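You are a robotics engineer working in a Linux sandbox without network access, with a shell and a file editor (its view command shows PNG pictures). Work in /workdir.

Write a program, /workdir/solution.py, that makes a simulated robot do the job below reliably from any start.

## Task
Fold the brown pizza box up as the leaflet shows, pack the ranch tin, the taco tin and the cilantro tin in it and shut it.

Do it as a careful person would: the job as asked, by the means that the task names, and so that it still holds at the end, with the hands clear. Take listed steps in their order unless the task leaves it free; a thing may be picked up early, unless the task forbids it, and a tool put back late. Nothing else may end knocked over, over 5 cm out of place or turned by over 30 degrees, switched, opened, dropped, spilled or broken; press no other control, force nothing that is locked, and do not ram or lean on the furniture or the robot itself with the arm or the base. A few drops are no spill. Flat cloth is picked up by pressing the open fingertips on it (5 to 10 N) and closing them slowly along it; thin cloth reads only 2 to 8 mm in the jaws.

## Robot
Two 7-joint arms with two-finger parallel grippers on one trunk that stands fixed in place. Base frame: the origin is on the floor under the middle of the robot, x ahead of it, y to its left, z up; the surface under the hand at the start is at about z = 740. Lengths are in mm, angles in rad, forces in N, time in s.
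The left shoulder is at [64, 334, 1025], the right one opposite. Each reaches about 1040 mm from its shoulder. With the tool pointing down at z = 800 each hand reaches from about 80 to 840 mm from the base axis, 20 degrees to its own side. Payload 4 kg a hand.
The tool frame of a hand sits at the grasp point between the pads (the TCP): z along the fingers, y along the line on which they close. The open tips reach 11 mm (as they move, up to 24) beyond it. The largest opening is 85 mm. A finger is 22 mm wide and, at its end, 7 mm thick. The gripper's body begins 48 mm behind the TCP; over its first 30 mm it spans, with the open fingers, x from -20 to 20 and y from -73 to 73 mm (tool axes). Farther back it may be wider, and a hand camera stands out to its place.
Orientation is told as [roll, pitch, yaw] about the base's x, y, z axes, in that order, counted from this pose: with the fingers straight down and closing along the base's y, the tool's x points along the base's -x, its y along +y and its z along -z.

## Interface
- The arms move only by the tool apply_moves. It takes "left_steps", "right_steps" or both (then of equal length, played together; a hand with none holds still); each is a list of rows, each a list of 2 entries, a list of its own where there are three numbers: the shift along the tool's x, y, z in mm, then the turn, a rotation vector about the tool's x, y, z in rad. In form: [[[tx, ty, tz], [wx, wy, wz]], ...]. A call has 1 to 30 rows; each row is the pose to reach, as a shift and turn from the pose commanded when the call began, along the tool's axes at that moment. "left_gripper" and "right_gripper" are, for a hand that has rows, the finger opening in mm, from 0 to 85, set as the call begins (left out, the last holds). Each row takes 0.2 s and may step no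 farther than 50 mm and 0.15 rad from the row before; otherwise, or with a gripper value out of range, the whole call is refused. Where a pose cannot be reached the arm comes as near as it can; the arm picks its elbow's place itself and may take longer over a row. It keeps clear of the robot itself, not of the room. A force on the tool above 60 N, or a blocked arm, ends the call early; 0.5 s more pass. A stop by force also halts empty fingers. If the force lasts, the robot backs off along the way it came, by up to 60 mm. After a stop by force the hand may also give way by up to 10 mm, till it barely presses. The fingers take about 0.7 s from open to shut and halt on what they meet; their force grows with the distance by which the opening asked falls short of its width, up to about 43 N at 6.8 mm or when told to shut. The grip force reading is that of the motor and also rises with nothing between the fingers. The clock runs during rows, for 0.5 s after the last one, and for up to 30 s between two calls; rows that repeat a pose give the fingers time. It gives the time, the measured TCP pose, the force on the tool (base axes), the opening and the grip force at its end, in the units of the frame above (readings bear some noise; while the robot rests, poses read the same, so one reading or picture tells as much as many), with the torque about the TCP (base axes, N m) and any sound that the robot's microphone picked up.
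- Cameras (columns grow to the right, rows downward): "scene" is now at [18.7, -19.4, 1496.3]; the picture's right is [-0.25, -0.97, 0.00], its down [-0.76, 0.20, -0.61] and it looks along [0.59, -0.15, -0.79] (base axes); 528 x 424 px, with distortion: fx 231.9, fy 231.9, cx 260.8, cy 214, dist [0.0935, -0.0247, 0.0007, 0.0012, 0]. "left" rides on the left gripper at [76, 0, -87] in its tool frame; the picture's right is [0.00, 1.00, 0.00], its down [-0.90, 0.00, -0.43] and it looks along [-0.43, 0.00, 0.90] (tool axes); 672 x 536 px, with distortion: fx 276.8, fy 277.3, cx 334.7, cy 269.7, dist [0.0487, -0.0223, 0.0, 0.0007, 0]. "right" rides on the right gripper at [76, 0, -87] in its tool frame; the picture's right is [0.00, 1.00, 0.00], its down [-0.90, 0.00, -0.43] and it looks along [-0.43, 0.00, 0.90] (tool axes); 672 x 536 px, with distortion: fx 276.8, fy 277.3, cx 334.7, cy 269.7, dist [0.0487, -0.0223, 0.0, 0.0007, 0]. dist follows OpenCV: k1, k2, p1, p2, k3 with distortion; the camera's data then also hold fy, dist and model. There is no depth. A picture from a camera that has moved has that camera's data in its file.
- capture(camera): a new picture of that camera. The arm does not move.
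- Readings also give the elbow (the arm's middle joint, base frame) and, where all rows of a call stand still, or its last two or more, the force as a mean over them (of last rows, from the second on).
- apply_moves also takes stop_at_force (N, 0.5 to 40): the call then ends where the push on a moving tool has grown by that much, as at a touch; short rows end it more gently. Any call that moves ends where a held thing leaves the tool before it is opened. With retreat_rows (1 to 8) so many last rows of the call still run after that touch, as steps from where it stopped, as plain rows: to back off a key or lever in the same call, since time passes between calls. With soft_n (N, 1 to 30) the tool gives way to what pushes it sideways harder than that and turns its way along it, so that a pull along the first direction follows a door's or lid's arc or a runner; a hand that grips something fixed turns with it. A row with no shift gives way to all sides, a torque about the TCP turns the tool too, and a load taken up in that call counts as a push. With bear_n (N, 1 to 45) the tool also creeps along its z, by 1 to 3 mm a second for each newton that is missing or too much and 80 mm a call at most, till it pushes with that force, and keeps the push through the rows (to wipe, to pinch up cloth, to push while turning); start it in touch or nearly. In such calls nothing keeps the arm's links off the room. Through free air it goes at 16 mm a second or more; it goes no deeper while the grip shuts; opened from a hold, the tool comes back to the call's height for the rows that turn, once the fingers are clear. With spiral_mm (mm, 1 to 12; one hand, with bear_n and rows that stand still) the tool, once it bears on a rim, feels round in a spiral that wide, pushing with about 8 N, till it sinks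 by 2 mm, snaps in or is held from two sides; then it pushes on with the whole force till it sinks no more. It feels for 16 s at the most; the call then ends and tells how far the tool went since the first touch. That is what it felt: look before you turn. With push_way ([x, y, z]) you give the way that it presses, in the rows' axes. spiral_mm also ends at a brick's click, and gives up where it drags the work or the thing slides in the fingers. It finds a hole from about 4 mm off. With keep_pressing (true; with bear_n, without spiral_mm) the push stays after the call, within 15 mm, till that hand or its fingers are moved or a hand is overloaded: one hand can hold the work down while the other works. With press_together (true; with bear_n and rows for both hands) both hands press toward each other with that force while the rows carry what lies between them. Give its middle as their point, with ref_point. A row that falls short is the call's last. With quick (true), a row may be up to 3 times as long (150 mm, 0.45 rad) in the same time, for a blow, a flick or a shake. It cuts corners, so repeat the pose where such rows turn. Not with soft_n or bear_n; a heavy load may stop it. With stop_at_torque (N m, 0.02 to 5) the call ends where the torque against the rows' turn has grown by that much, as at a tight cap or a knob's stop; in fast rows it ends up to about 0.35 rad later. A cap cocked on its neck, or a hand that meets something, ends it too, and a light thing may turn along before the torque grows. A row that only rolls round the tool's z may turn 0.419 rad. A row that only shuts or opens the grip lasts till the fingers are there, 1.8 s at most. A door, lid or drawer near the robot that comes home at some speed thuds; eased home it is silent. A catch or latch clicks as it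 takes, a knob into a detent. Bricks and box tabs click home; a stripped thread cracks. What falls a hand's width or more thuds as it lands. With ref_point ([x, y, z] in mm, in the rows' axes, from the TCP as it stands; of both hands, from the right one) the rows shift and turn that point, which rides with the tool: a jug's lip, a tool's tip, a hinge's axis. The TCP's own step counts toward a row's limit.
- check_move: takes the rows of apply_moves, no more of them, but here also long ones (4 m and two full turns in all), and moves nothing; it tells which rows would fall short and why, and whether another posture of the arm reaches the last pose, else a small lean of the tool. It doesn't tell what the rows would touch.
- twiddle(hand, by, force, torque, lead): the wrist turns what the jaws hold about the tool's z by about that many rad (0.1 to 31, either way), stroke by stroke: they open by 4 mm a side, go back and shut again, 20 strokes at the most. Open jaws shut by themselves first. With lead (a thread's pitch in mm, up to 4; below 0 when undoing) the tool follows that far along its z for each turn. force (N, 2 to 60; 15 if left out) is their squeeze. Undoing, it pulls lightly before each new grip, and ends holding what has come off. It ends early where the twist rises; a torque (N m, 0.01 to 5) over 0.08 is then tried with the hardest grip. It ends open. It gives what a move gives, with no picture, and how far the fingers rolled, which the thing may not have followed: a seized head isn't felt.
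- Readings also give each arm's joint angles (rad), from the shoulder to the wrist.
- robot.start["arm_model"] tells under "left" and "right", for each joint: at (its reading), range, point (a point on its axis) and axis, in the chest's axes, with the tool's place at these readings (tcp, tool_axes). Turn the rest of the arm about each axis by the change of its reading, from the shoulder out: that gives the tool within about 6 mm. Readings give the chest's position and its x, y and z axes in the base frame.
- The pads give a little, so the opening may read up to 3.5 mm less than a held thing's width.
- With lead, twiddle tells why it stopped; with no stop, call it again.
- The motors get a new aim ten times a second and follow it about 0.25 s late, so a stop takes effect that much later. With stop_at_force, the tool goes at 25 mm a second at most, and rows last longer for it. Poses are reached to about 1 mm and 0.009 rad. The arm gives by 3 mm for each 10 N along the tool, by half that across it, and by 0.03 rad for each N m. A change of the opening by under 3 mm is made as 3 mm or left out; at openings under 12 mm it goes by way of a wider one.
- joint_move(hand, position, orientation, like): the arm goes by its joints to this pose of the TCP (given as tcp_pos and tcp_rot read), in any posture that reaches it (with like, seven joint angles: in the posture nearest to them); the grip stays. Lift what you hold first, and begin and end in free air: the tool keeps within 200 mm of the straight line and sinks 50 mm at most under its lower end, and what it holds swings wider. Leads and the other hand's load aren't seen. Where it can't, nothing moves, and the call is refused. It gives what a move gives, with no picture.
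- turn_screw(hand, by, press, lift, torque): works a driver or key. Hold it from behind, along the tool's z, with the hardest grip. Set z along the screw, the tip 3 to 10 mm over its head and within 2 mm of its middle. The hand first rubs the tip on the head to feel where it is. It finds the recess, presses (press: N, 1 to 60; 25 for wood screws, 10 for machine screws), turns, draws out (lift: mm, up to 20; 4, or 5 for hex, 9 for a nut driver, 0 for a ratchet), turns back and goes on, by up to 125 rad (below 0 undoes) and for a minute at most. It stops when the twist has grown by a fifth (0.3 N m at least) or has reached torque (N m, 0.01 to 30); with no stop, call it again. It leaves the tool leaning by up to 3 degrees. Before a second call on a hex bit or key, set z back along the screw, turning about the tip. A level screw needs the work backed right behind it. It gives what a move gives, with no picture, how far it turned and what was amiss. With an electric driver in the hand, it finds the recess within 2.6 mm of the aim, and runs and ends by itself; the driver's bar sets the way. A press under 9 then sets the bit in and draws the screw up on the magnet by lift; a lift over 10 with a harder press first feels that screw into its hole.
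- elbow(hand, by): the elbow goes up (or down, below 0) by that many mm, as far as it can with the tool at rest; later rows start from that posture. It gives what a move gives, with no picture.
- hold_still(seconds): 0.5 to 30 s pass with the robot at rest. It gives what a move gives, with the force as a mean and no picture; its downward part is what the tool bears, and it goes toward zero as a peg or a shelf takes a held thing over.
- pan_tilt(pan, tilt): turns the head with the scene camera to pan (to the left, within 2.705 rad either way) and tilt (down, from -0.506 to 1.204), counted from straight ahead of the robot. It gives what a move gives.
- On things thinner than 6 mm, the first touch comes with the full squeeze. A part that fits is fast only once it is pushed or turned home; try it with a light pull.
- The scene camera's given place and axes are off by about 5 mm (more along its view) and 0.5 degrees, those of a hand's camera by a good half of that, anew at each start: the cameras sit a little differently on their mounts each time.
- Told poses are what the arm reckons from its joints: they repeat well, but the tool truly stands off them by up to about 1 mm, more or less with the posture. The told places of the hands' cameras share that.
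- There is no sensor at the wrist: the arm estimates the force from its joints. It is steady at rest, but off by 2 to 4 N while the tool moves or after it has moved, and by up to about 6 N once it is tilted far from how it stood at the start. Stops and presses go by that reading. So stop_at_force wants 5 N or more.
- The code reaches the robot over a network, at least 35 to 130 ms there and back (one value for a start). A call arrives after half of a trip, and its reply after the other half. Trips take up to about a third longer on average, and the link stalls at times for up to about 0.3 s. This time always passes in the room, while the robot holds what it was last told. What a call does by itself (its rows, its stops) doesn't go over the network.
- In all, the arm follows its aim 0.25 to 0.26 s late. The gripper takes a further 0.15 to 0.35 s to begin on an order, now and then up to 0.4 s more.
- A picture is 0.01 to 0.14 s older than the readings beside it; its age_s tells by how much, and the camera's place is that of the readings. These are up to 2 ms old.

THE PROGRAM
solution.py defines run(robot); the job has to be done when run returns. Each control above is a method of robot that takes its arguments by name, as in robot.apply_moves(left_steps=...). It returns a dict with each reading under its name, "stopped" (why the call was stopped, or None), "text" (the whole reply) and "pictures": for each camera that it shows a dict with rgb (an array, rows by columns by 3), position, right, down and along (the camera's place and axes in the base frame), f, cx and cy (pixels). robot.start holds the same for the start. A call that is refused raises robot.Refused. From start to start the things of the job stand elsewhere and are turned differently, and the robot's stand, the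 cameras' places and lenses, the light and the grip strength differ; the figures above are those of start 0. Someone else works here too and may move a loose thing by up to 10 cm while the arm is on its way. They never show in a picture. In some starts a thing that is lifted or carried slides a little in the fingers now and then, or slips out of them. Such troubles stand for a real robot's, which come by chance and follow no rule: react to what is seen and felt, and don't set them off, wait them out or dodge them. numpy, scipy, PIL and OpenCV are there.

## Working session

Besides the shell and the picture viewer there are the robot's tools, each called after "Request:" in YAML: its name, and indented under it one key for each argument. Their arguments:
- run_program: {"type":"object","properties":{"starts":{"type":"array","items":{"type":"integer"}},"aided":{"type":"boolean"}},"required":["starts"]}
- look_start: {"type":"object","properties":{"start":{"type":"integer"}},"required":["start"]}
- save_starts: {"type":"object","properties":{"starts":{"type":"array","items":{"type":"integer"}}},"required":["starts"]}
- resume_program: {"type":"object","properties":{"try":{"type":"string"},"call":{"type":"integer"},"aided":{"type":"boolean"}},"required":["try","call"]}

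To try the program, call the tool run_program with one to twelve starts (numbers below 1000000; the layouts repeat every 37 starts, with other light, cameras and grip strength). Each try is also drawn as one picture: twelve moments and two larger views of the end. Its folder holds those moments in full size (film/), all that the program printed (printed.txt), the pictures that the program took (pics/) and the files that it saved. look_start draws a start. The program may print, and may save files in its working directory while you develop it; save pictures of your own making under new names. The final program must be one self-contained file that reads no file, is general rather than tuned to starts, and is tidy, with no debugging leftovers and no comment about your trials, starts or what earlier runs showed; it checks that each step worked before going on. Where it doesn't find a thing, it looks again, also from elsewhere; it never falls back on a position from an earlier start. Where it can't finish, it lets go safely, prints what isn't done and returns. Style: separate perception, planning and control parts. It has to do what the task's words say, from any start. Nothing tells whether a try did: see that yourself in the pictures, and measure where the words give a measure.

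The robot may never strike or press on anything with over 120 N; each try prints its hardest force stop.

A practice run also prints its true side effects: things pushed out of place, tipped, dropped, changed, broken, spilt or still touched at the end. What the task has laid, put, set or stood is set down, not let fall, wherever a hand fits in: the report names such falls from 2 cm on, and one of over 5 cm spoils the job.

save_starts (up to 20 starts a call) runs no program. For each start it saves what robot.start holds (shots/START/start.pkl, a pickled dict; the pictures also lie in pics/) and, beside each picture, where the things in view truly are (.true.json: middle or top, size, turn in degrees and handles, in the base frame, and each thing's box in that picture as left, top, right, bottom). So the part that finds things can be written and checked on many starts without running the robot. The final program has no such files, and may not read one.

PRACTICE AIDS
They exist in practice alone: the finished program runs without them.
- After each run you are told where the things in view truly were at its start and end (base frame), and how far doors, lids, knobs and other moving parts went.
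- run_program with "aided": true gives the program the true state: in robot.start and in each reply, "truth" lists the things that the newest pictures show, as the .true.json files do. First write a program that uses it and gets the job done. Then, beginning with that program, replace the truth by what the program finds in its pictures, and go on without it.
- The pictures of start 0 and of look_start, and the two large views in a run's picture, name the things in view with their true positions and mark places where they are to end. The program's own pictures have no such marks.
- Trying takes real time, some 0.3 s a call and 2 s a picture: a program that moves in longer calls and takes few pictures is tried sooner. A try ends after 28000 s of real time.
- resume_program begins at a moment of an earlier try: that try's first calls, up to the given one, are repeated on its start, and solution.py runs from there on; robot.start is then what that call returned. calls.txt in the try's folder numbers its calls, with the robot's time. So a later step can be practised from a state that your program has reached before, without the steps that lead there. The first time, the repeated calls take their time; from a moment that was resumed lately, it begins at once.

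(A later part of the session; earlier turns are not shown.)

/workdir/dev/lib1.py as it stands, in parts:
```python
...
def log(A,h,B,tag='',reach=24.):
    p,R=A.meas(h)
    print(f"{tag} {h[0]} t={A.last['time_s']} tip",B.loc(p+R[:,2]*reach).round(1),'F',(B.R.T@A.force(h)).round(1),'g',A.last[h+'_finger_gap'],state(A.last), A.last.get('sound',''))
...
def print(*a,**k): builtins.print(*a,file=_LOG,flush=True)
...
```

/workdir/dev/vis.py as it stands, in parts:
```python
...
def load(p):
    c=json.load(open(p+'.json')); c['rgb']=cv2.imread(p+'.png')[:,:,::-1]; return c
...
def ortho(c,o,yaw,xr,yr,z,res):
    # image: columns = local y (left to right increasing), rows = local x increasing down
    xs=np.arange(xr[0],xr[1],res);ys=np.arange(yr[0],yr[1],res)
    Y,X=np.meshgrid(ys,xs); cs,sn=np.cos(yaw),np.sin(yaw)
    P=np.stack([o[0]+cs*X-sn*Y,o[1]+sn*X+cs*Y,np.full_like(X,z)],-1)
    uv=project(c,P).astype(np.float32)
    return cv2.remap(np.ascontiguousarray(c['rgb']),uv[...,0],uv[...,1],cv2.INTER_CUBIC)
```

```bash
cd /workdir && for r in 030 034 047 048 049; do d=$(ls -d runs/$r*); echo "=== $d"; cat $d/log.txt | sed 's/(array(\[ *-\?0., *-\?0., *1.\]), 0)//; s/array//; s/ \+/ /g' | cut -c1-200; done; nproc; free -g
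```

```text
=== runs/030_start24
 see right box 517,32,741 y-2 t0 
hold | l [ 0.3 34. 2.1] F[ 1. 0. 36.] g0 | r [ 99.3 -110.6 127.3] F[ 1. 2. -1.] g0 | box 517,32,741 y-2 t0 t 23.7 
 down [145.8 -20.4 -0.7] F [6. 1. 3.] g0/21 
 loaded [144.7 -20.3 -0.7] F [16. -0. 4.] g0/20 
 lifted [133.1 -20.8 28.5] F [14. -0. 2.] g0/21 Rs=37 (([-1., 0., 1.]), 0) 
 err [1.1 1.2 2. ]
 let go [158.1 -18.7 12. ] F [ 2. 2. -0.] g0/21 Rs=14 (([-1., 0., 1.]), 0) 
 over [ 62.4 -19.7 23.3] F [11. 2. 12.] g0/21 Rs=144 Rfe=-20 Rbe=-20 (([-1., 0., 1.]), 0) 
 est 144 aim 148 [ 60.2 -19.6 20.5] F [11. 3. 12.] g0/21 Rs=150 Rfe=-38 Rbe=-38 (([-1., 0., 1.]), 0) 
 est 149 aim 150 [ 57.7 -19.9 15.7] F [10. 4. 7.] g0/21 Rs=158 Rfe=-68 Rbe=-68 (([-1., 0., 1.]), 0) 
 est 157 aim 145 [ 57.8 -19.9 16.1] F [8. 3. 5.] g0/22 Rs=158 Rfe=-69 Rbe=-69 (([-1., 0., 1.]), 0) 
 est 156 aim 141 [ 57.7 -20. 16.5] F [6. 1. 3.] g0/21 Rs=157 Rfe=-68 Rbe=-68 (([-1., 0., 1.]), 0) 
 est 156 aim 137 [ 58.4 -20.1 17.9] F [6. 2. 2.] g0/21 Rs=155 Rfe=-63 Rbe=-63 (([-1., 0., 1.]), 0) 
 back [117.8 -20.1 96.3] F [ 2. 1. -1.] g0/21 Rs=91 Rfe=-35 Rbe=-35 (([-1., 0., 1.]), 0) 
 see right box 516,32,741 y-2 t0 Rs=91 Rfe=-35 Rbe=-35
 down [-146.2 -19.9 -0.6] F [-6. 2. 7.] g0/21 Rs=91 Rfe=-35 Rbe=-35 
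 loaded [-145. -19.8 -0.5] F [-17. 1. 5.] g0/21 Rs=91 Rfe=-35 Rbe=-35 
 lifted [-130.3 -20.3 32.6] F [-13. -0. 5.] g0/21 Ls=44 Rs=91 Rfe=-35 Rbe=-35 (([1., 0., 1.]), 0) 
 err [1.8 1.3 0.3]
 let go [-155.2 -18.6 10.3] F [1. 0. 0.] g0/21 Ls=18 Rs=91 Rfe=-35 Rbe=-35 (([1., 0., 1.]), 0) 
 over [-66.5 -20.7 23.7] F [-8. 4. 7.] g0/21 Ls=142 Rs=91 Lfe=-14 Rfe=-35 Lbe=-14 Rbe=-35 (([1., 0., 1.]), 0) 
 est 140 aim 148 [-65. -21. 21.9] F [-8. 4. 8.] g0/21 Ls=145 Rs=91 Lfe=-23 Rfe=-35 Lbe=-23 Rbe=-35 (([1., 0., 1.]), 0) 
 est 144 aim 152 [-64.2 -20.9 20.7] F [-8. 3. 10.] g0/21 Ls=147 Rs=91 Lfe=-29 Rfe=-35 Lbe=-29 Rbe=-35 (([1., 0., 1.]), 0) 
 est 146 aim 156 [-62.7 -21. 18.3] F [-8. 3. 11.] g0/21 Ls=152 Rs=91 Lfe=-47 Rfe=-35 Lbe=-47 Rbe=-35 (([1., 0., 1.]), 0) 
 est 151 aim 156 [-61.7 -21. 16.4] F [-6. 4. 7.] g0/22 Ls=156 Rs=91 Lfe=-61 Rfe=-35 Lbe=-61 Rbe=-35 (([1., 0., 1.]), 0) 
 est 154 aim 154 [-61.9 -21. 16.7] F [-5. 4. 5.] g0/21 Ls=155 Rs=91 Lfe=-62 Rfe=-35 Lbe=-62 Rbe=-35 (([1., 0., 1.]), 0) 
 back [-118.5 -20. 97.5] F [ 1. 1. -2.] g0/21 Ls=89 Rs=91 Lfe=-30 Rfe=-35 Lbe=-30 Rbe=-35 
 see left box 516,32,741 y-2 t0 Ls=89 Lfe=-30 Lbe=-30 Rbe=-35
hold | l [ -0.1 140.4 97.3] F[ 2. -1. 1.] g0 | r [ 0.1 -35.2 1.9] F[ 1. 0. 13.] g0 | 516,32,741 Ls=89 Rs=91 Lfe=-30 Rfe=-35 Lbe=-30 Rbe=-35 t 83.0 
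ear 1 1 | l [78. 55.5 19.7] F[-4. 2. 4.] g0 | 518,32,741 Rs=81 Rfe=-32 Rbe=172 t 90.7 
 off | l [ 65.5 127.9 82.5] F[ 0. 0. -0.] g0 | Rbe=97 t 93.0 
ear -1 1 | l [-77.2 55.5 19.8] F[4. 3. 1.] g0 | 518,31,741 y-3 Ls=79 Rs=82 Lfe=-26 Lbe=172 Rbe=96 t 101.3 
 off | l [-66. 127.9 82. ] F[0. 1. 0.] g0 | Ls=80 Lbe=97 t 103.6 
hold | l [ 0.8 34.2 2. ] F[ 2. -0. 21.] g0 | r [ -0.8 -160.8 116.3] F[ 1. 2. -1.] g0 | t 110.6 
 see right box 518,31,741 y-3 t0 Ls=80 Rs=82 Lfe=-26 Rfe=-32 Lbe=97 Rbe=96
ear -1 -1 | r [-80.8 -55.8 18.3] F[4. 1. 0.] g0 | Ls=72 Lfe=172 t 118.7 
 off | r [ -67.1 -128.9 82. ] F[ 1. -0. -1.] g0 | Lfe=96 t 120.8 
nudge | r [-125.6 -30.3 94.2] F[ 1. 1. -1.] g0 | Ls=90 t 124.6 
ear 1 -1 | r [ 80.4 -55.5 19.8] F[ 0. 1. -2.] g0 | Rs=76 Rfe=172 t 135.5 
 off | r [ 66.1 -129.6 82.1] F[ 2. 0. -2.] g0 | Rfe=97 t 137.7 
nudge | r [124.7 -30.7 95.5] F[ 2. 0. -2.] g0 | 516,31,741 Rs=91 t 141.4 
 see right box 516,31,741 y-3 t0 Ls=90 Rs=91 Lfe=96 Rfe=97 Lbe=97 Rbe=96
=== runs/034_start24
 right t 148.9 p [ 508.1 -168.6 883.7] err [-0.3 0.2 0. ] F [ 1.8 1.1 -1.5] gap 0.0 q [ 0.23 0.57 -0.17 1.65 0.11 0.93 -0.48]
[281.0, -283.8, 1380.0] time_s: 148.9
left_tcp_pos: [516.3, 62.1, 853.8]
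left_tcp_rot: [0.005, -0.265, -1.613]
left_ft_force: [0.2, 1.8, 1.5]
left_wrist_torque: [-0.37, -0.11, 0.15]
left_finger_gap: 0.0
left_grasp_force: 20.
 see right box 516,31,741 y-3 t0 Ls=90 Rs=91 Lfe=96 Rfe=97 Lbe=97 Rbe=96
hold | l [-0.8 24.7 1.9] F[ 1. -1. 38.] g0 | r [ 14.1 -199.4 119.8] F[ 2. 1. -2.] g0 | box 516,31,741 y-3 t0 Ls=90 Rs=91 Lfe=96 Rfe=97 Lbe=97 Rbe=96 t 151.8 
 down [ -1.7 -195.1 -0.3] F [ 2. -4. 0.] g0/21 Ls=90 Rs=91 Lfe=96 Rfe=97 Lbe=97 Rbe=96 
 loaded [ -1.8 -193.5 -0.3] F [ 1. -16. 0.] g0/21 Ls=90 Rs=91 Lfe=96 Rfe=97 Lbe=97 Rbe=96 
 lifted [ -1.7 -182.1 31.3] F [ 1. -11. 5.] g0/21 Ls=90 Rs=91 Lfe=96 Rfe=97 Lbe=97 Rbe=96 top=15 in=25 
 err [ 2.1 0.6 -0.7]
 let go [ 2. -206. 9.3] F [ 0. 2. -0.] g0/21 Ls=90 Rs=91 Lfe=96 Rfe=97 Lbe=97 Rbe=96 top=1 in=8 
44 [ 0.4 -159.3 58.8] F [ 2. -2. 1.] g0/20 Ls=90 Rs=91 Lfe=96 Rfe=97 Lbe=97 Rbe=96 fw=19 top=24 in=27 
88 [ 0.4 -87. 90.6] F [-1. -2. 1.] g0/21 Ls=90 Rs=91 Lfe=96 Rfe=97 Lbe=97 Rbe=96 fw=73 top=22 in=22 
 right t 165.5 p [510.9 -64.2 853.3] err [0.4 0.3 1.5] F [-0.8 -1.7 1.4] gap 0.0 q [ 0.07 0.68 -0.43 1.7 -0.08 0.65 -0.39]
back [ 0.1 -111.5 89.9] F [ 1. -1. 4.] g0/21 Ls=90 Rs=91 Lfe=96 Rfe=97 Lbe=97 Rbe=96 fw=60 top=21 in=23 
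open [ -0.1 -112.3 93.2] F [ 1. -2. -0.] g44/0 Ls=90 Rs=91 Lfe=96 Rfe=97 Lbe=97 Rbe=96 fw=75 top=19 in=20 
over [ 1.8 -70.1 34. ] F [ 1. -3. 7.] g45/2 Ls=91 Rs=92 Lfe=95 Rfe=96 Lbe=97 Rbe=96 fw=91 top=92 in=25 
g34 [ 2.4 -71.6 24.2] F [ 1. -1. 5.] g35/1 Ls=91 Rs=92 Lfe=92 Rfe=92 Lbe=97 Rbe=96 fw=90 top=98 in=36 
g27 [ 1.3 -74.2 8.9] F [ 1. -1. 5.] g28/3 Ls=91 Rs=92 Lfe=91 Rfe=92 Lbe=97 Rbe=96 fw=90 top=98 in=57 
g0 [ 1. -76.8 8.4] F [1. 3. 3.] g23/20 Ls=91 Rs=92 Lfe=90 Rfe=90 Lbe=97 Rbe=96 fw=89 top=89 in=73 
again [ 1. -79.5 8.5] F [-1. -0. 5.] g18/19 Ls=91 Rs=91 Lfe=90 Rfe=90 Lbe=97 Rbe=96 fw=89 top=77 in=92 
again [ 0.9 -83.1 8.2] F [ 0. -5. 4.] g9/16 Ls=90 Rs=91 Lfe=90 Rfe=90 Lbe=97 Rbe=96 fw=90 top=71 in=109 
centre [ 0.8 -83.1 8.2] F [ 3. -0. -2.] g9/17 Ls=90 Rs=91 Lfe=90 Rfe=90 Lbe=97 Rbe=96 fw=90 top=71 in=109 
open [ 0.6 -82.4 10.4] F [-0. -1. -1.] g30/0 Ls=90 Rs=91 Lfe=90 Rfe=90 Lbe=97 Rbe=96 fw=90 top=76 in=103 
up [ -0. -82.9 91.1] F [ 2. 1. -1.] g30/0 Ls=90 Rs=91 Lfe=90 Rfe=90 Lbe=97 Rbe=96 fw=90 top=77 in=102 
 see right box 516,31,741 y-3 t0 Ls=90 Rs=91 Lfe=90 Rfe=90 Lbe=97 Rbe=96 fw=90 top=77 in=102
=== runs/047_start24
 see right box 516,31,741 y-3 t0 Ls=90 Rs=91 Lbe=97 Rbe=96 fw=90 top=77 in=102
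pinch [ 0. -83. 24.9] F [1. 1. 0.] g10/26 Ls=90 Rs=91 Lbe=97 Rbe=96 fw=90 top=77 in=103 (([0., 1., 2.]), 0) 
moved [ -0.5 -172.8 24.9] F [ 1. 3. -1.] g10/26 Ls=90 Rs=91 Lbe=97 Rbe=96 fw=90 top=77 in=103 (([ -0., -89., 2.]), 0) 
 see right box 510,-58,742 y-4 t0 Ls=90 Rs=91 Lbe=97 Rbe=96 fw=90 top=78 in=101
[509.81392677 -57.79937165 740. ] -3.708971168705994
pressed | l [ 0.2 389. 126.1] F[0. 1. 0.] g0 | r [ -1.4 -97.7 111.4] F[ 1. 1. -2.] g0 | box 508,-59,742 y-4 t0 Ls=90 Rs=91 Lbe=97 Rbe=96 fw=89 top=86 in=94 t 207.7 heard: click, click
 right t 211.3 p [523.2 130.2 904.6] err [ 1.2 -0.4 1.4] F [ 1.6 -0.2 -2.2] gap 0.0 q [ 0.75 0.8 0.13 1.14 -0.34 1.05 -2.16]
hold | l [ 0.7 339.7 126.4] F[-0. 1. 2.] g0 | r [ 0.6 193.8 1.6] F[ 1. 1. 26.] g0 | t 214.5 
 see left box 508,-59,742 y-4 t0 Ls=90 Rs=91 Lbe=97 Rbe=96 top=86 in=94
 down [132.4 238.3 -0.1] F [5. 1. 6.] g0/22 Ls=90 Rs=91 Lbe=97 Rbe=96 in=94 (([-2., -1., 2.]), 0) 
 loaded [131.1 238.1 -0.1] F [15. -0. 7.] g0/21 Ls=90 Rs=91 Lbe=97 Rbe=96 in=94 (([-2., -1., 2.]), 0) 
 lifted [122.7 239. 20.9] F [15. 0. 3.] g0/21 Ls=90 Rs=91 Lbe=97 Rbe=96 in=94 Rw=32 (([-2., -1., 2.]), 0) 
 err [ 0.8 -0.4 3.5]
 let go [144.8 239.6 13.5] F [1. 0. 2.] g0/22 Ls=90 Rs=91 Lbe=97 Rbe=96 in=94 Rw=11 (([-2., -1., 2.]), 0) 
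 over | l [ 60.3 239.7 9.2] F[4. 1. 5.] g0 | r [ 0.1 193.9 1.9] F[-6. 2. 24.] g0 | Rw=165 t 228.8 
 back | l [112.4 240.6 87.4] F[ 1. 0. -0.] g0 | Rw=96 t 236.1 
 down [-135.7 241.1 0.1] F [-8. 1. 3.] g0/21 Ls=90 Rs=91 Lbe=97 Rbe=96 top=86 in=94 Rw=96 (([-2., -1., 2.]), 0) 
 loaded [-133. 242.3 0. ] F [-16. 1. 3.] g0/20 Ls=90 Rs=91 Lbe=97 Rbe=96 top=86 in=94 Rw=96 (([-2., -0., 2.]), 0) 
 lifted [-119. 242.4 28.7] F [-13. 1. 8.] g0/21 Ls=90 Rs=91 Lbe=97 Rbe=96 top=86 in=94 Lw=46 Rw=96 (([-2., -0., 2.]), 0) 
 err [ 0.8 -0.4 -0.9]
 let go [-143.2 239.5 9.1] F [1. 0. 1.] g0/22 Ls=90 Rs=91 Lbe=97 Rbe=96 top=86 in=94 Lw=20 Rw=96 (([-2., -0., 2.]), 0) 
 over | l [-61.3 239.5 9.4] F[-2. 1. 4.] g0 | r [ 3.3 193.5 1.7] F[10. -0. 25.] g0 | y-5 top=86 Lw=166 t 251.9 
 back | l [-110.9 239.8 88.1] F[-1. 1. 0.] g0 | Lw=96 t 259.1 
 see left box 508,-59,742 y-5 t0 Ls=90 Rs=91 Lbe=97 Rbe=96 top=86 in=94 Lw=96 Rw=96
 down [ 0.1 349. 0.1] F [0. 6. 6.] g0/16 Ls=90 Rs=91 Lbe=97 Rbe=96 top=86 in=94 Lw=96 Rw=96 (([-2., -1., 2.]), 0) 
 loaded [ 0. 348.9 0.2] F [-1. 17. 7.] g0/16 Ls=90 Rs=91 Lbe=97 Rbe=96 top=86 in=94 Lw=96 Rw=96 (([-2., -1., 2.]), 0) 
 lifted [ -0.6 339.8 25.8] F [-2. 13. 5.] g0/16 Ls=90 Rs=91 Lbe=97 Rbe=96 top=86 in=94 Lw=96 Rw=96 flap=39 (([-2., -1., 2.]), 0) 
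 err [0.9 0.7 0.1]
 let go [ 0.7 361.4 10.1] F [-1. 0. -0.] g0/21 Ls=90 Rs=91 Lbe=97 Rbe=96 top=86 in=94 Lw=96 Rw=96 flap=15 (([-2., -1., 2.]), 0) 
 over | l [ -0.4 308.6 27.9] F[2. 6. 2.] g0 | r [ 2.7 192.9 1.6] F[ 3. -5. 23.] g0 | flap=114 t 273.8 
 back | l [ 0.7 339.8 87.2] F[ 0. -1. 1.] g0 | Lbe=96 flap=64 t 280.2 
 see left box 507,-60,742 y-4 t0 Ls=90 Rs=91 Lbe=96 Rbe=96 fw=89 top=86 in=94 Lw=96 Rw=96 flap=64
=== runs/048_start24
 see right box 507,-60,742 y-4 t0 Ls=90 Rs=91 Lbe=96 Rbe=96 fw=89 top=86 in=94 Lw=96 Rw=96 flap=64
hold | l [ -2.5 353.2 106.8] F[-0. 1. 1.] g0 | r [ 0.1 -97.5 45.8] F[ 3. 0. 12.] g0 | box 507,-59,742 y-4 t0 Ls=90 Rs=91 Lbe=96 Rbe=96 fw=90 top=86 in=93 Lw=96 Rw=96 flap=64 t 288.6 
 at wing [-85.8 235.5 17.8] F [-0. 2. 1.] g30/0 Ls=90 Rs=91 Lbe=96 fw=90 top=86 in=93 Lw=96 Rw=96 flap=64 (([-0., 1., 2.]), 0) 
 pinched [-86.6 235.3 16. ] F [-1. 3. 0.] g3/20 Ls=90 Rs=91 Lbe=96 fw=90 top=86 in=93 Lw=90 Rw=96 flap=64 
 raised [-86.6 140.7 141.8] F [-1. 2. 1.] g3/21 Ls=90 Rs=91 Lbe=96 fw=90 top=86 in=93 bw=60 lid=5 Lw=90 Rw=96 flap=64 (([ 0., -0., 2.]), 0) 
 eased [-85.9 191.5 109.1] F [1. 1. 2.] g3/21 Ls=90 Rs=91 Lbe=96 fw=90 top=86 in=93 bw=38 lid=3 Lw=90 Rw=96 flap=64 
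 open [-86.3 191.2 108.7] F [ 1. -1. 1.] g30/0 Ls=90 Rs=91 Lbe=96 fw=90 top=86 in=93 bw=17 lid=-2 Lw=90 Rw=96 flap=64 
 behind [ 0.1 310.3 7.2] F [3. 1. 1.] g30/0 Ls=90 Rs=91 Lbe=96 Rbe=96 fw=90 top=86 in=93 lid=-2 Lw=90 Rw=96 flap=64 
60 | l [ -0.5 206.9 131.8] F[1. 2. 2.] g0 | 507,-60,741 y-5 bw=51 lid=7 Lw=90 t 310.8 
100 | l [ -0.1 91.7 171.7] F[1. 1. 1.] g0 | 507,-60,742 bw=89 lid=9 t 313.0 
140 | l [ -0.8 3.9 131. ] F[1. 1. 2.] g0 | 507,-60,741 bw=91 lid=50 t 315.2 
 see right box 507,-60,741 y-5 t0 Ls=90 Rs=91 Lbe=96 fw=90 top=86 in=93 bw=91 lid=50 Lw=90 Rw=96 flap=64
150 | l [ -0.8 -10. 112.5] F[0. 1. 2.] g0 | Rbe=96 lid=60 t 316.3 
154 | l [ -1.2 -13.9 103.7] F[1. 3. 2.] g0 | Lbe=96 lid=64 flap=63 t 317.0 
156 | l [ -0.5 -15.3 102.4] F[0. 6. 6.] g0 | r [ -1. -99.3 45.1] F[ 3. -2. 10.] g0 | Rbe=96 fw=89 flap=61 t 317.8 
 see right box 507,-60,741 y-5 t0 Ls=90 Rs=91 Rbe=96 fw=89 top=86 in=93 bw=91 lid=64 Lw=90 Rw=96 flap=61
18 154 | l [ -0.3 -13. 105.7] F[-0. 4. 6.] g0 | r [ -1.2 -99.8 45.9] F[ 3. -5. 11.] g0 | fw=90 bw=90 flap=69 t 318.8 
11 151 | l [ -0.7 -11.1 110.6] F[1. 0. 0.] g0 | r [ -1. -100.1 48. ] F[ 1. -4. 12.] g0 | 507,-59,741 bw=89 lid=62 flap=76 t 319.7 
4 149 | l [ -0.9 -8.4 114.6] F[-1. 3. 2.] g0 | r [ -1.2 -100.2 49.8] F[ 0. -6. 15.] g0 | Lbe=96 fw=91 bw=87 lid=63 flap=82 t 320.6 
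-3 148 | l [ -1.2 -7.4 116.3] F[-1. 1. 2.] g0 | r [ -1.1 -99.6 52.1] F[ 1. -8. 17.] g0 | top=89 in=90 bw=86 flap=90 t 322.8 
 see right box 507,-59,741 y-5 t0 Ls=90 Rs=91 Lbe=96 fw=91 top=89 in=90 bw=86 lid=63 Lw=90 Rw=96 flap=90
153 | t 323.6 left hand out of reach, approached as far as the arm can: row 1 (row 1: the arm would meet the other arm; short by 12.0 mm and 0.0 rad)
157 | t 324.4 left hand out of reach, approached as far as the arm can: row 1 (row 1: the arm would meet the other arm; short by 9.0 mm and 0.0 rad)
161 | t 325.1 left hand out of reach, approached as far as the arm can: row 1 (row 1: the arm would meet the other arm; short by 9.0 mm and 0.0 rad)
165 | flap=91 t 325.8 left hand out of reach, approached as far as the arm can: row 1 (row 1: the arm would meet the other arm; short by 8.0 mm and 0.0 rad)
169 | l [ -1.5 -9.5 107.5] F[-1. 1. 1.] g0 | lid=67 flap=90 t 326.6 
172 | l [ -0.9 -10.4 101.7] F[1. 3. 4.] g0 | lid=70 t 327.3 
lean | r [ -1.3 -97.5 47. ] F[ 3. -0. 11.] g0 | 507,-58,741 fw=90 top=90 lid=69 flap=72 t 328.7 
176 | l [ -0.5 -10.5 97.8] F[-2. 3. 7.] g0 | Lbe=92 fw=89 bw=85 lid=72 t 329.4 
179 | l [ 0.1 -11.3 88.8] F[1. 2. 3.] g0 | Lbe=91 bw=86 lid=75 flap=84 t 330.2 
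181 | l [ -0.2 -12.1 84.7] F[3. 2. 2.] g0 | lid=76 flap=88 t 330.9 
 see right box 507,-58,741 y-5 t0 Ls=90 Rs=91 Lbe=91 fw=89 top=90 in=90 bw=86 lid=76 Lw=90 Rw=96 flap=88
left up | l [ -1.5 -12.3 183.4] F[2. 1. 1.] g0 | fw=90 bw=85 lid=70 flap=69 t 332.7 
right up | r [ 0.2 -98.2 128.9] F[ 0. 0. -0.] g0 | 507,-57,741 fw=89 bw=66 lid=54 flap=66 t 334.4 
 see right box 507,-57,741 y-5 t0 Ls=90 Rs=91 Rbe=92 fw=89 top=90 in=90 bw=66 lid=54 Lw=90 Rw=96 flap=66
wait | Rbe=92 t 343.0 
wait | t 351.6 
 see right box 507,-57,741 y-5 t0 Ls=90 Rs=91 Rbe=92 fw=89 top=90 in=90 bw=66 lid=54 Lw=90 Rw=96 flap=66
54.0 66.4 66.4
=== runs/049_start24
115 | l [ -1.1 51.6 164.7] F[2. 2. 1.] g0 | r [ -1.5 -98.4 45.3] F[ 3. -1. 11.] g0 | box 507,-60,743 y-5 t1 Ls=90 Rs=91 Lbe=96 fw=90 top=86 in=93 bw=91 lid=24 Lw=90 Rw=96 flap=64 t 315.1 
back | l [ 0.1 261.1 85.9] F[3. 2. 1.] g0 | 507,-59,741 t0 bw=37 lid=7 t 317.6 
rest | t 328.2 
110 | l [ -0.6 75.6 119.3] F[2. 3. 2.] g0 | 507,-59,742 Rbe=96 bw=91 lid=20 flap=63 t 331.9 
154 | l [-0.9 29.3 78.8] F[2. 2. 2.] g0 | 507,-59,741 Rs=91 lid=64 t 333.5 
 see right box 507,-59,741 y-5 t0 Rs=91 Lbe=96 Rbe=96 fw=90 top=86 in=93 bw=91 lid=64 Lw=90 Rw=96 flap=63
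18 153 | r [ -1.8 -98.6 46.4] F[ 2. -3. 11.] g0 | lid=62 flap=71 t 334.5 
11 151 | l [-1.3 31.3 81.8] F[4. 2. 2.] g0 | r [ -1.8 -98.7 48.2] F[ 2. -2. 11.] g0 | lid=61 flap=80 t 335.6 
4 149 | l [-1.7 32.6 83.4] F[1. 2. 1.] g0 | r [ -1.9 -99.3 50. ] F[ 2. -4. 16.] g0 | bw=90 lid=60 flap=87 t 336.5 
-3 148 | l [-1. 33. 84.9] F[2. 1. 1.] g0 | r [ -2. -99.2 52.1] F[ 1. -6. 17.] g0 | fw=91 top=88 in=91 bw=89 flap=94 t 337.6 
153 | l [-1.2 30. 80.5] F[2. 3. 3.] g0 | top=89 in=90 bw=91 lid=62 flap=96 t 338.3 
157 | l [-1.1 28.4 77. ] F[1. 4. 5.] g0 | lid=66 flap=97 t 339.0 
161 | l [-1.1 26.2 72.3] F[3. 2. 4.] g0 | lid=70 flap=99 t 339.8 
165 | l [-1.2 24.7 67.9] F[2. 4. 4.] g0 | lid=74 t 340.5 
169 | l [-1.3 23.6 63.2] F[3. 2. 2.] g0 | lid=79 flap=98 t 341.3 
172 | l [-1.3 22.9 62.4] F[1. 4. 7.] g0 | fw=90 top=90 lid=80 flap=97 t 342.0 
lean | l [-1.2 21.9 60.1] F[2. 3. 5.] g0 | r [ -1.7 -98.1 47.1] F[ 3. -1. 12.] g0 | in=89 lid=82 flap=96 t 343.4 
176 | l [-1.3 21.4 56.4] F[1. 2. 4.] g0 | lid=85 flap=94 t 344.1 
179 | l [-1.1 21.1 54. ] F[2. 4. 7.] g0 | lid=87 flap=93 t 344.9 
181 | l [-1.5 19.9 50.2] F[4. 3. 5.] g0 | bw=90 lid=91 flap=89 t 345.6 
 see right box 507,-59,741 y-5 t0 Ls=90 Rs=91 Lbe=96 fw=90 top=90 in=89 bw=90 lid=91 Lw=90 Rw=96 flap=89
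left up | l [ -0.9 19.9 149. ] F[0. 2. 0.] g0 | Ls=90 Lbe=94 bw=88 lid=93 flap=86 t 347.4 
right up | r [ -0.1 -97.9 129.5] F[ 1. 1. -0.] g0 | fw=89 t 349.0 
 see right box 507,-59,741 y-5 t0 Ls=90 Rs=91 Lbe=94 fw=89 top=90 in=89 bw=88 lid=93 Lw=90 Rw=96 flap=86
wait | t 357.6 
wait | t 366.1 
 see right box 507,-59,741 y-5 t0 Ls=90 Rs=91 Lbe=94 fw=89 top=90 in=89 bw=88 lid=93 Lw=90 Rw=96 flap=86
93.4 88.0 86.4
2
               total        used        free      shared  buff/cache   available
Mem:               3           0           3           0           0           3
Swap:              0           0           0
```

View /workdir/start0/pics/000_scene.png

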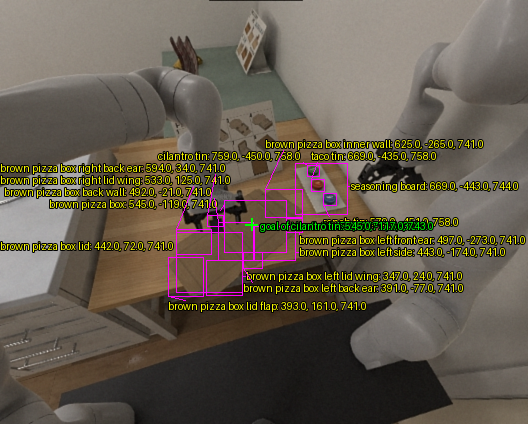

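```bash
cd /workdir && cat dev/vis.py dev/geo.py dev/top.py dev/lay.py; python3 - <<'EOF'
import cv2, numpy as np
ims=[]
for s in (0,5,8):
    row=[cv2.imread(f'shots/{s}/pics/000_{c}.png') for c in ('left','right')]
    ims.append(np.hstack(row))
cv2.imwrite('v/h0.png',np.vstack(ims))
EOF
cat shots/5/pics/000_left.json; python3 -c "
import json;d=json.load(open('/workdir/shots/5/pics/000_right.true.json'));print(json.dumps(d)[:3000])"
```

```text
import cv2,numpy as np,json
def load(p):
    c=json.load(open(p+'.json')); c['rgb']=cv2.imread(p+'.png')[:,:,::-1]; return c
def project(c,P):
    P=np.asarray(P,float); d=P-np.array(c['position'])
    X=d@np.array(c['right']);Y=d@np.array(c['down']);Z=d@np.array(c['along'])
    x=X/Z;y=Y/Z;k1,k2,p1,p2,k3=c['dist'];r2=x*x+y*y
    f=1+k1*r2+k2*r2*r2+k3*r2**3
    xd=x*f+2*p1*x*y+p2*(r2+2*x*x); yd=y*f+p1*(r2+2*y*y)+2*p2*x*y
    u=c['f']*xd+c['cx'];v=c['fy']*yd+c['cy']
    bad=(Z<=1)|(r2>3.0)
    return np.stack([np.where(bad,-1e4,u),np.where(bad,-1e4,v)],-1)
def ortho(c,o,yaw,xr,yr,z,res):
    # image: columns = local y (left to right increasing), rows = local x increasing down
    xs=np.arange(xr[0],xr[1],res);ys=np.arange(yr[0],yr[1],res)
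    Y,X=np.meshgrid(ys,xs); cs,sn=np.cos(yaw),np.sin(yaw)
    P=np.stack([o[0]+cs*X-sn*Y,o[1]+sn*X+cs*Y,np.full_like(X,z)],-1)
    uv=project(c,P).astype(np.float32)
    return cv2.remap(np.ascontiguousarray(c['rgb']),uv[...,0],uv[...,1],cv2.INTER_CUBIC)
import json,numpy as np
S={}
for s in range(37):
    th={}
    for c in ['scene','left','right']:
        d=json.load(open(f'shots/{s}/pics/000_{c}.true.json'))
        for t in d['things']: th[t['name']]=t
    S[s]=th
def pts(th):
    o={}
    for n,t in th.items():
        if 'pizza' not in n: continue
        n=n.replace('brown pizza box','').strip()
        for k in ('centre','pivot','top'):
            if k in t: o[n+':'+k]=np.array(t[k])
        if 'handles' in t: o[n+':h']=np.array(t['handles'][0])
    return o
P={s:pts(S[s]) for s in S}
pose={s:(np.array(S[s]['brown pizza box']['centre'][:2]),np.radians(S[s]['brown pizza box']['yaw'])) for s in S}
def R(a): return np.array([[np.cos(a),-np.sin(a)],[np.sin(a),np.cos(a)]])
for it in range(5):
    L={}
    for s in S:
        for k,v in P[s].items(): L.setdefault(k,[]).append(R(pose[s][1]).T@(v[:2]-pose[s][0]))
    M={k:np.mean(v,0) for k,v in L.items()}
    for s in S:
        A=np.array([M[k] for k in P[s]]);B=np.array([P[s][k][:2] for k in P[s]])
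        a=A-A.mean(0);b=B-B.mean(0)
        y=np.arctan2((a[:,0]*b[:,1]-a[:,1]*b[:,0]).sum(),(a*b).sum())
        pose[s]=(B.mean(0)-R(y)@A.mean(0),y)
if __name__=='__main__':
    for k in sorted(M): print(k,M[k].round(1),np.std(L[k],0).round(1),len(L[k]))
    json.dump({s:[*pose[s][0],pose[s][1]] for s in S},open('dev/poses.json','w'))
    print(pose[0])
import sys; sys.path.insert(0,'dev')
from vis import *
ims=[]
for s in sys.argv[1:]:
    c=load(f'shots/{s}/pics/000_scene')
    im=ortho(c,(0,0),0,(200,1000),(-600,500),740,2.5)[::-1,::-1].copy()
    for x in range(200,1000,100): cv2.putText(im,str(x),(0,int((1000-x)/2.5)),0,0.35,(255,255,0)); cv2.line(im,(25,int((1000-x)/2.5)),(40,int((1000-x)/2.5)),(255,255,0))
    cv2.putText(im,s,(200,20),0,0.7,(255,0,0),2)
    ims.append(im)
while len(ims)%3: ims.append(ims[0]*0)
cv2.imwrite('v/a.png',np.vstack([np.hstack(ims[i:i+3]) for i in range(0,len(ims),3)])[:,:,::-1])
import sys; sys.path.insert(0,'dev')
from vis import *
import pickle
P=json.load(open('dev/poses.json'))
out={}
for s in range(37):
    c=load(f'shots/{s}/pics/000_scene')
    res=2.
    im=ortho(c,(0,0),0,(100,1100),(-800,800),740,res).astype(np.float32)+4
    im=cv2.GaussianBlur(im,(0,0),1.5)
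    L=np.log(im); sat=L[...,0]-L[...,2]; br=L.mean(2)
    xs=np.arange(100,1100,res); ys=np.arange(-800,800,res)
    def samp(M,x,y): return cv2.remap(M,((y+800)/res).astype(np.float32),((x-100)/res).astype(np.float32),1)
    best=[]
    t=np.arange(-350,400,5.)[None]; d=np.arange(180,600,1.)[:,None]
    for a in np.radians(np.arange(-25,25,.25)):
        f=lambda M,o:samp(M,(d+o)*np.cos(a)-t*np.sin(a),(d+o)*np.sin(a)+t*np.cos(a))
        sc=(np.clip(f(br,5)-f(br,-5),-.1,.3)*(f(sat,15)>0.45)*(f(sat,50)>0.45)*(f(br,15)>np.percentile(br[sat>.45],40)-.1)).mean(1)
        best.append((sc.max(),a,d[sc.argmax(),0]))
    sc,a,dd=max(best)
    # side edges
    u=np.arange(dd+20,dd+300,5.)[None]; v=np.arange(-780,780,1.)[:,None]
    f=lambda M,o:samp(M,u*np.cos(a)-(v+o)*np.sin(a),u*np.sin(a)+(v+o)*np.cos(a))
    g=np.clip(f(sat,6)-f(sat,-6),-.4,.4).mean(1)
    r=v[:380][g[:380].argmax(),0]
    l=v[1100:][g[1100:].argmin(),0]
    T={}
    for cam in ('scene','left','right'):
        for x in json.load(open(f'shots/{s}/pics/000_{cam}.true.json'))['things']: T[x['name']]=x
    R=np.array([[np.cos(a),np.sin(a)],[-np.sin(a),np.cos(a)]])
    loc=lambda p:(R@np.array(p[:2])-[dd,r]).round()
    b=P[str(s)]; lf=T.get('pizza box leaflet'); bd=T.get('seasoning board')
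    print(s,f'sc {sc:.2f} yaw {np.degrees(a):.1f} edge {dd:.0f} right {r:.0f} left {l:.0f} | blank',loc(b),f'{np.degrees(b[2]-a):.0f}','leaf',(loc(lf['centre']),round(lf['yaw']-np.degrees(a)+90)) if lf else '', 'board',(loc(bd['centre']),round(bd['yaw']-np.degrees(a))) if bd else '')
    out[s]=(a,dd,r,l)
json.dump(out,open('dev/tables.json','w'))
print(lf,bd)
{"position": [465.1, 45.8, 1148.4], "right": [-0.0014, 1.0, -0.0023], "down": [0.9023, 0.0022, 0.431], "along": [0.431, -0.0014, -0.9023], "f": 276.8, "cx": 334.7, "cy": 269.7, "fy": 277.3, "dist": [0.0487, -0.0223, 0.0, 0.0007, 0], "model": "radial", "age_s": 0.031}{"time_s": 0.0, "things": [{"name": "brown pizza box", "centre": [653.0, -82.0, 741.0], "size": [183.0, 173.0, 3.0], "yaw": 0.0, "tilt": 0, "foot_top_z": [740.0, 743.0], "box": [554, 221, 690, 337]}, {"name": "ranch tin", "centre": [778.0, -385.0, 758.0], "size": [52.0, 52.0, 20.0], "yaw": 121.0, "tilt": 0, "foot_top_z": [748.0, 768.0], "box": [396, 342, 432, 376]}, {"name": "brown pizza box inside", "top": [653.0, -81.0, 743.0], "size": [156.0, 136.0], "yaw": 0.0}, {"name": "taco tin", "centre": [715.0, -451.0, 758.0], "size": [52.0, 52.0, 20.0], "yaw": 128.0, "tilt": 0, "foot_top_z": [748.0, 768.0], "box": [357, 307, 394, 344]}, {"name": "cilantro tin", "centre": [633.0, -491.0, 758.0], "size": [52.0, 52.0, 20.0], "yaw": 135.0, "tilt": 0, "foot_top_z": [748.0, 768.0], "box": [330, 256, 369, 295]}, {"name": "seasoning board", "centre": [710.0, -444.0, 744.0], "size": [130.0, 280.0, 8.0], "yaw": 126.0, "tilt": 0, "foot_top_z": [740.0, 748.0], "box": [286, 220, 436, 390]}, {"name": "brown pizza box left back ear", "centre": [537.0, 28.0, 741.0], "handles": [[547.0, 49.0, 741.0]], "moves": "turns", "axis": [1.0, 0.0, 0.0], "pivot": [536.0, 0.0, 741.0], "now":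 0.0, "shut_open": [90.0, 0.0]}, {"name": "brown pizza box left lid wing", "centre": [546.0, 138.0, 741.0], "handles": [[532.0, 149.0, 741.0]], "moves": "turns", "axis": [0.0, 1.0, 0.0], "pivot": [565.0, 135.0, 741.0], "now": 0.0, "shut_open": [90.0, 0.0]}, {"name": "brown pizza box back wall", "centre": [653.0, 29.0, 741.0], "moves": "turns", "axis": [1.0, 0.0, 0.0], "pivot": [653.0, 4.0, 741.0], "now": -0.0, "shut_open": [90.0, 0.0], "box": [667, 301, 690, 338]}, {"name": "brown pizza box left side", "centre": [537.0, -83.0, 741.0], "moves": "turns", "axis": [0.0, 1.0, 0.0], "pivot": [562.0, -83.0, 741.0], "now": 0.0, "shut_open": [90.0, 0.0], "box": [605, 181, 690, 222]}, {"name": "brown pizza box lid", "centre": [652.0, 135.0, 741.0], "moves": "turns", "axis": [1.0, 0.0, 0.0], "pivot": [653.0, 53.0, 741.0], "now": 0.0, "shut_open": [90.0, 0.0]}, {"name": "brown pizza box lid flap", "centre": [652.0, 236.0, 741.0], "handles": [[652.0, 249.0, 741.0]], "moves": "turns", "axis": [1.0, 0.0, 0.0], "pivot": [652.0, 216.0, 741.0], "now": 0.0, "shut_open": [90.0, 0.0]}, {"name": "brown pizza box inner wall", "centre": [654.0, -249.0, 741.0], "handles": [[654.0, -265.0, 741.0]], "moves": "turns", "axis": [-1.0, 0.0, 0.0], "pivot": [654.0, -225.0, 741.0], "now": 0.0, "shut_open": [90.0, 0.0], "box": [487, 224, 559, 336]}, {"name": "brown pizza box right back ear", "centre": [769.0, 29.0, 741.0], "handles": [[765.0, 50.0, 741.0]], "moves": "turns", "axis": [1.0, 0.0, 0.0], "pivot": [770.0, 1.0, 741.0], "now": 0.0, "shut_open": [90.0, 0.0], "box": [651, 338, 689, 361]}, {"name": "brown pizza box right lid wing", "centre": [758.0, 138.0, 741.0], "handles": [[772.0, 150.0, 741.0]], "moves": "turns", "axis": [0.0, -1.0, 0.0], "pivot": [739.0, 135.0, 741.0], "now": 0.0, "shut_open":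 [90.0, 0.0]}, {"name": "
```

View /workdir/v/h0.png

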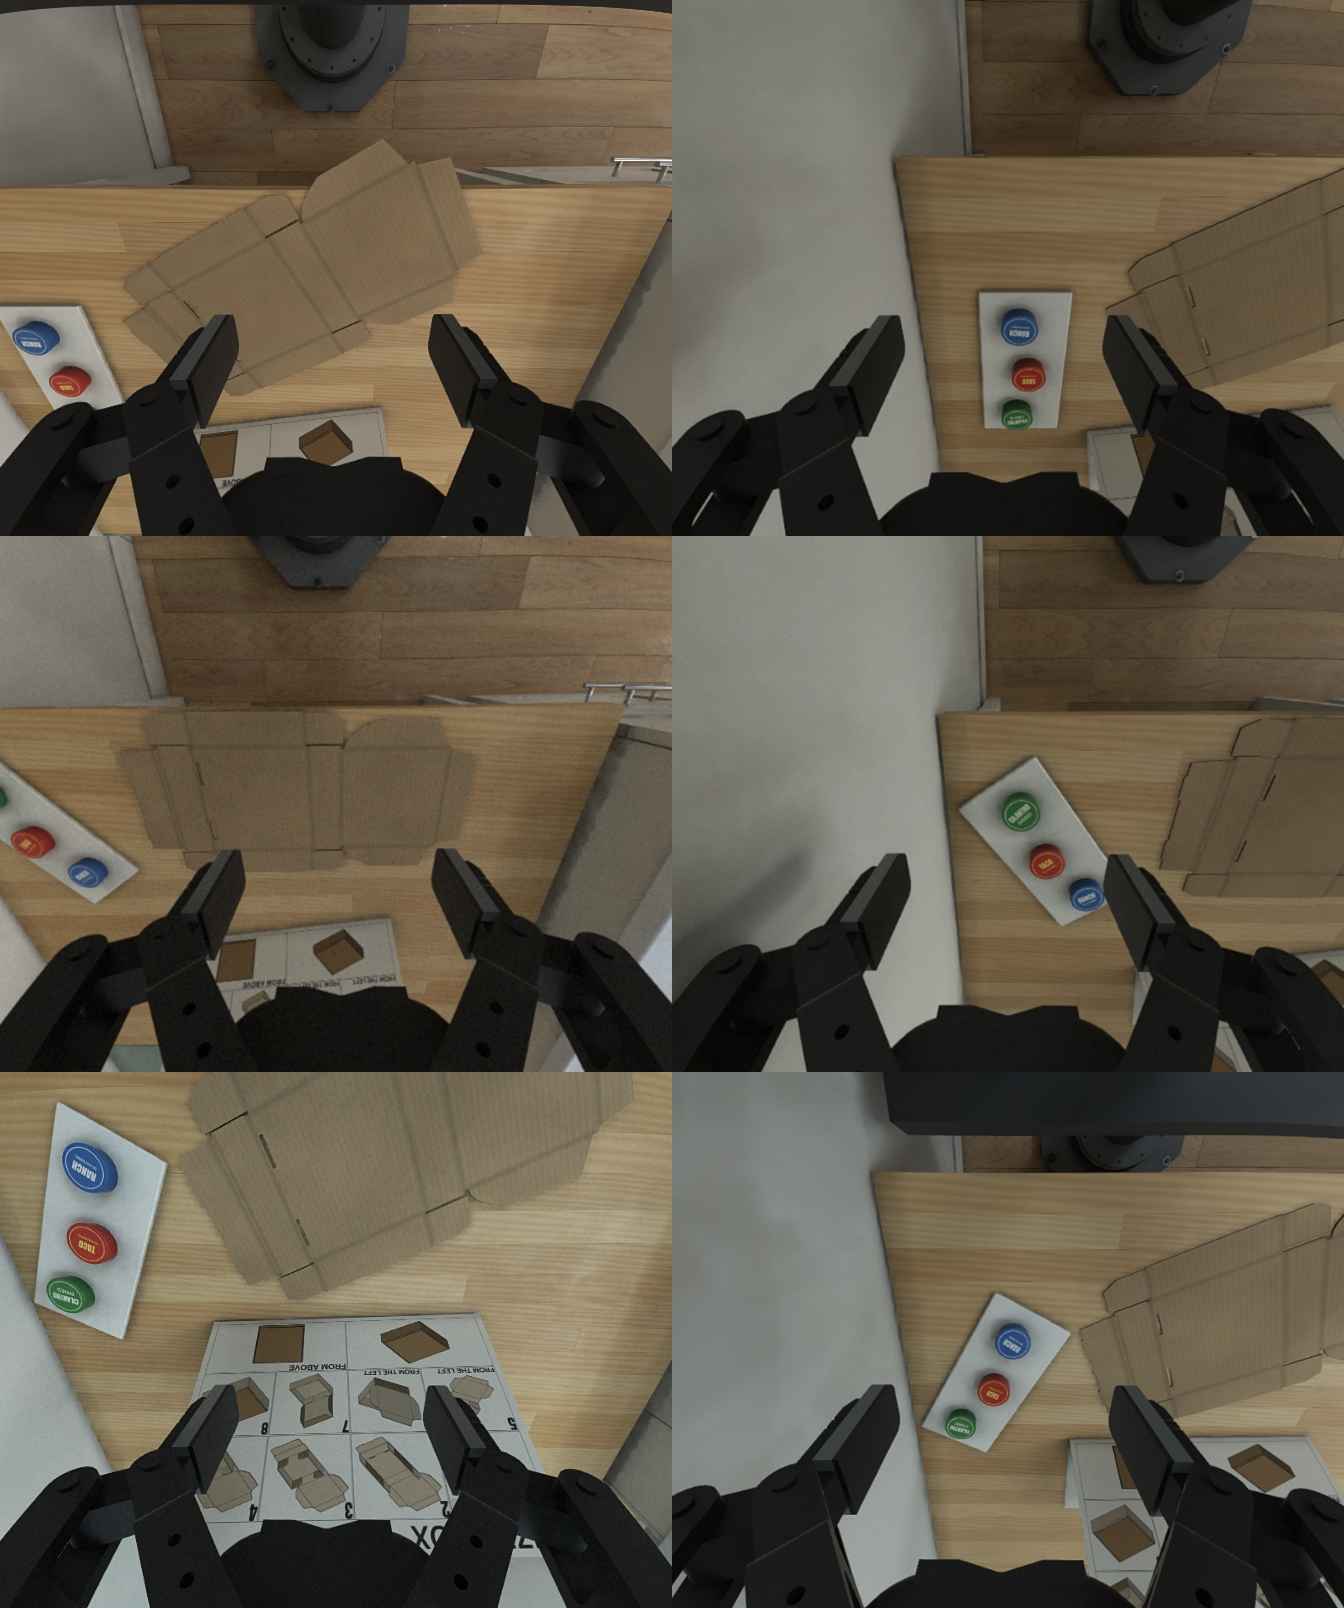

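```bash
cd /workdir && cat > dev/o1.py <<'EOF'
import sys; sys.path.insert(0,'dev')
from vis import *
P=json.load(open('dev/poses.json'))
ims=[]
for s,cam in ((5,'left'),(0,'left'),(24,'left'),(9,'left')):
    c=load(f'shots/{s}/pics/000_{cam}'); p=P[str(s)]
    im=ortho(c,p[:2],p[2],(-170,170),(-230,380),743,0.8)
    L=np.log(im.astype(np.float32)+4); L=cv2.GaussianBlur(L,(0,0),1.2)
    sat=L[...,0]-L[...,2]
    m=np.median(sat[150:280,200:380])
    s8=np.clip(128+(sat-m)*400,0,255).astype(np.uint8)
    ims.append(np.hstack([np.clip(im*1.4,0,255).astype(np.uint8),np.dstack([s8]*3)]))
cv2.imwrite('v/o1.png',np.vstack(ims)[:,:,::-1])
EOF
python3 dev/o1.py
```

```text
(no output)
```

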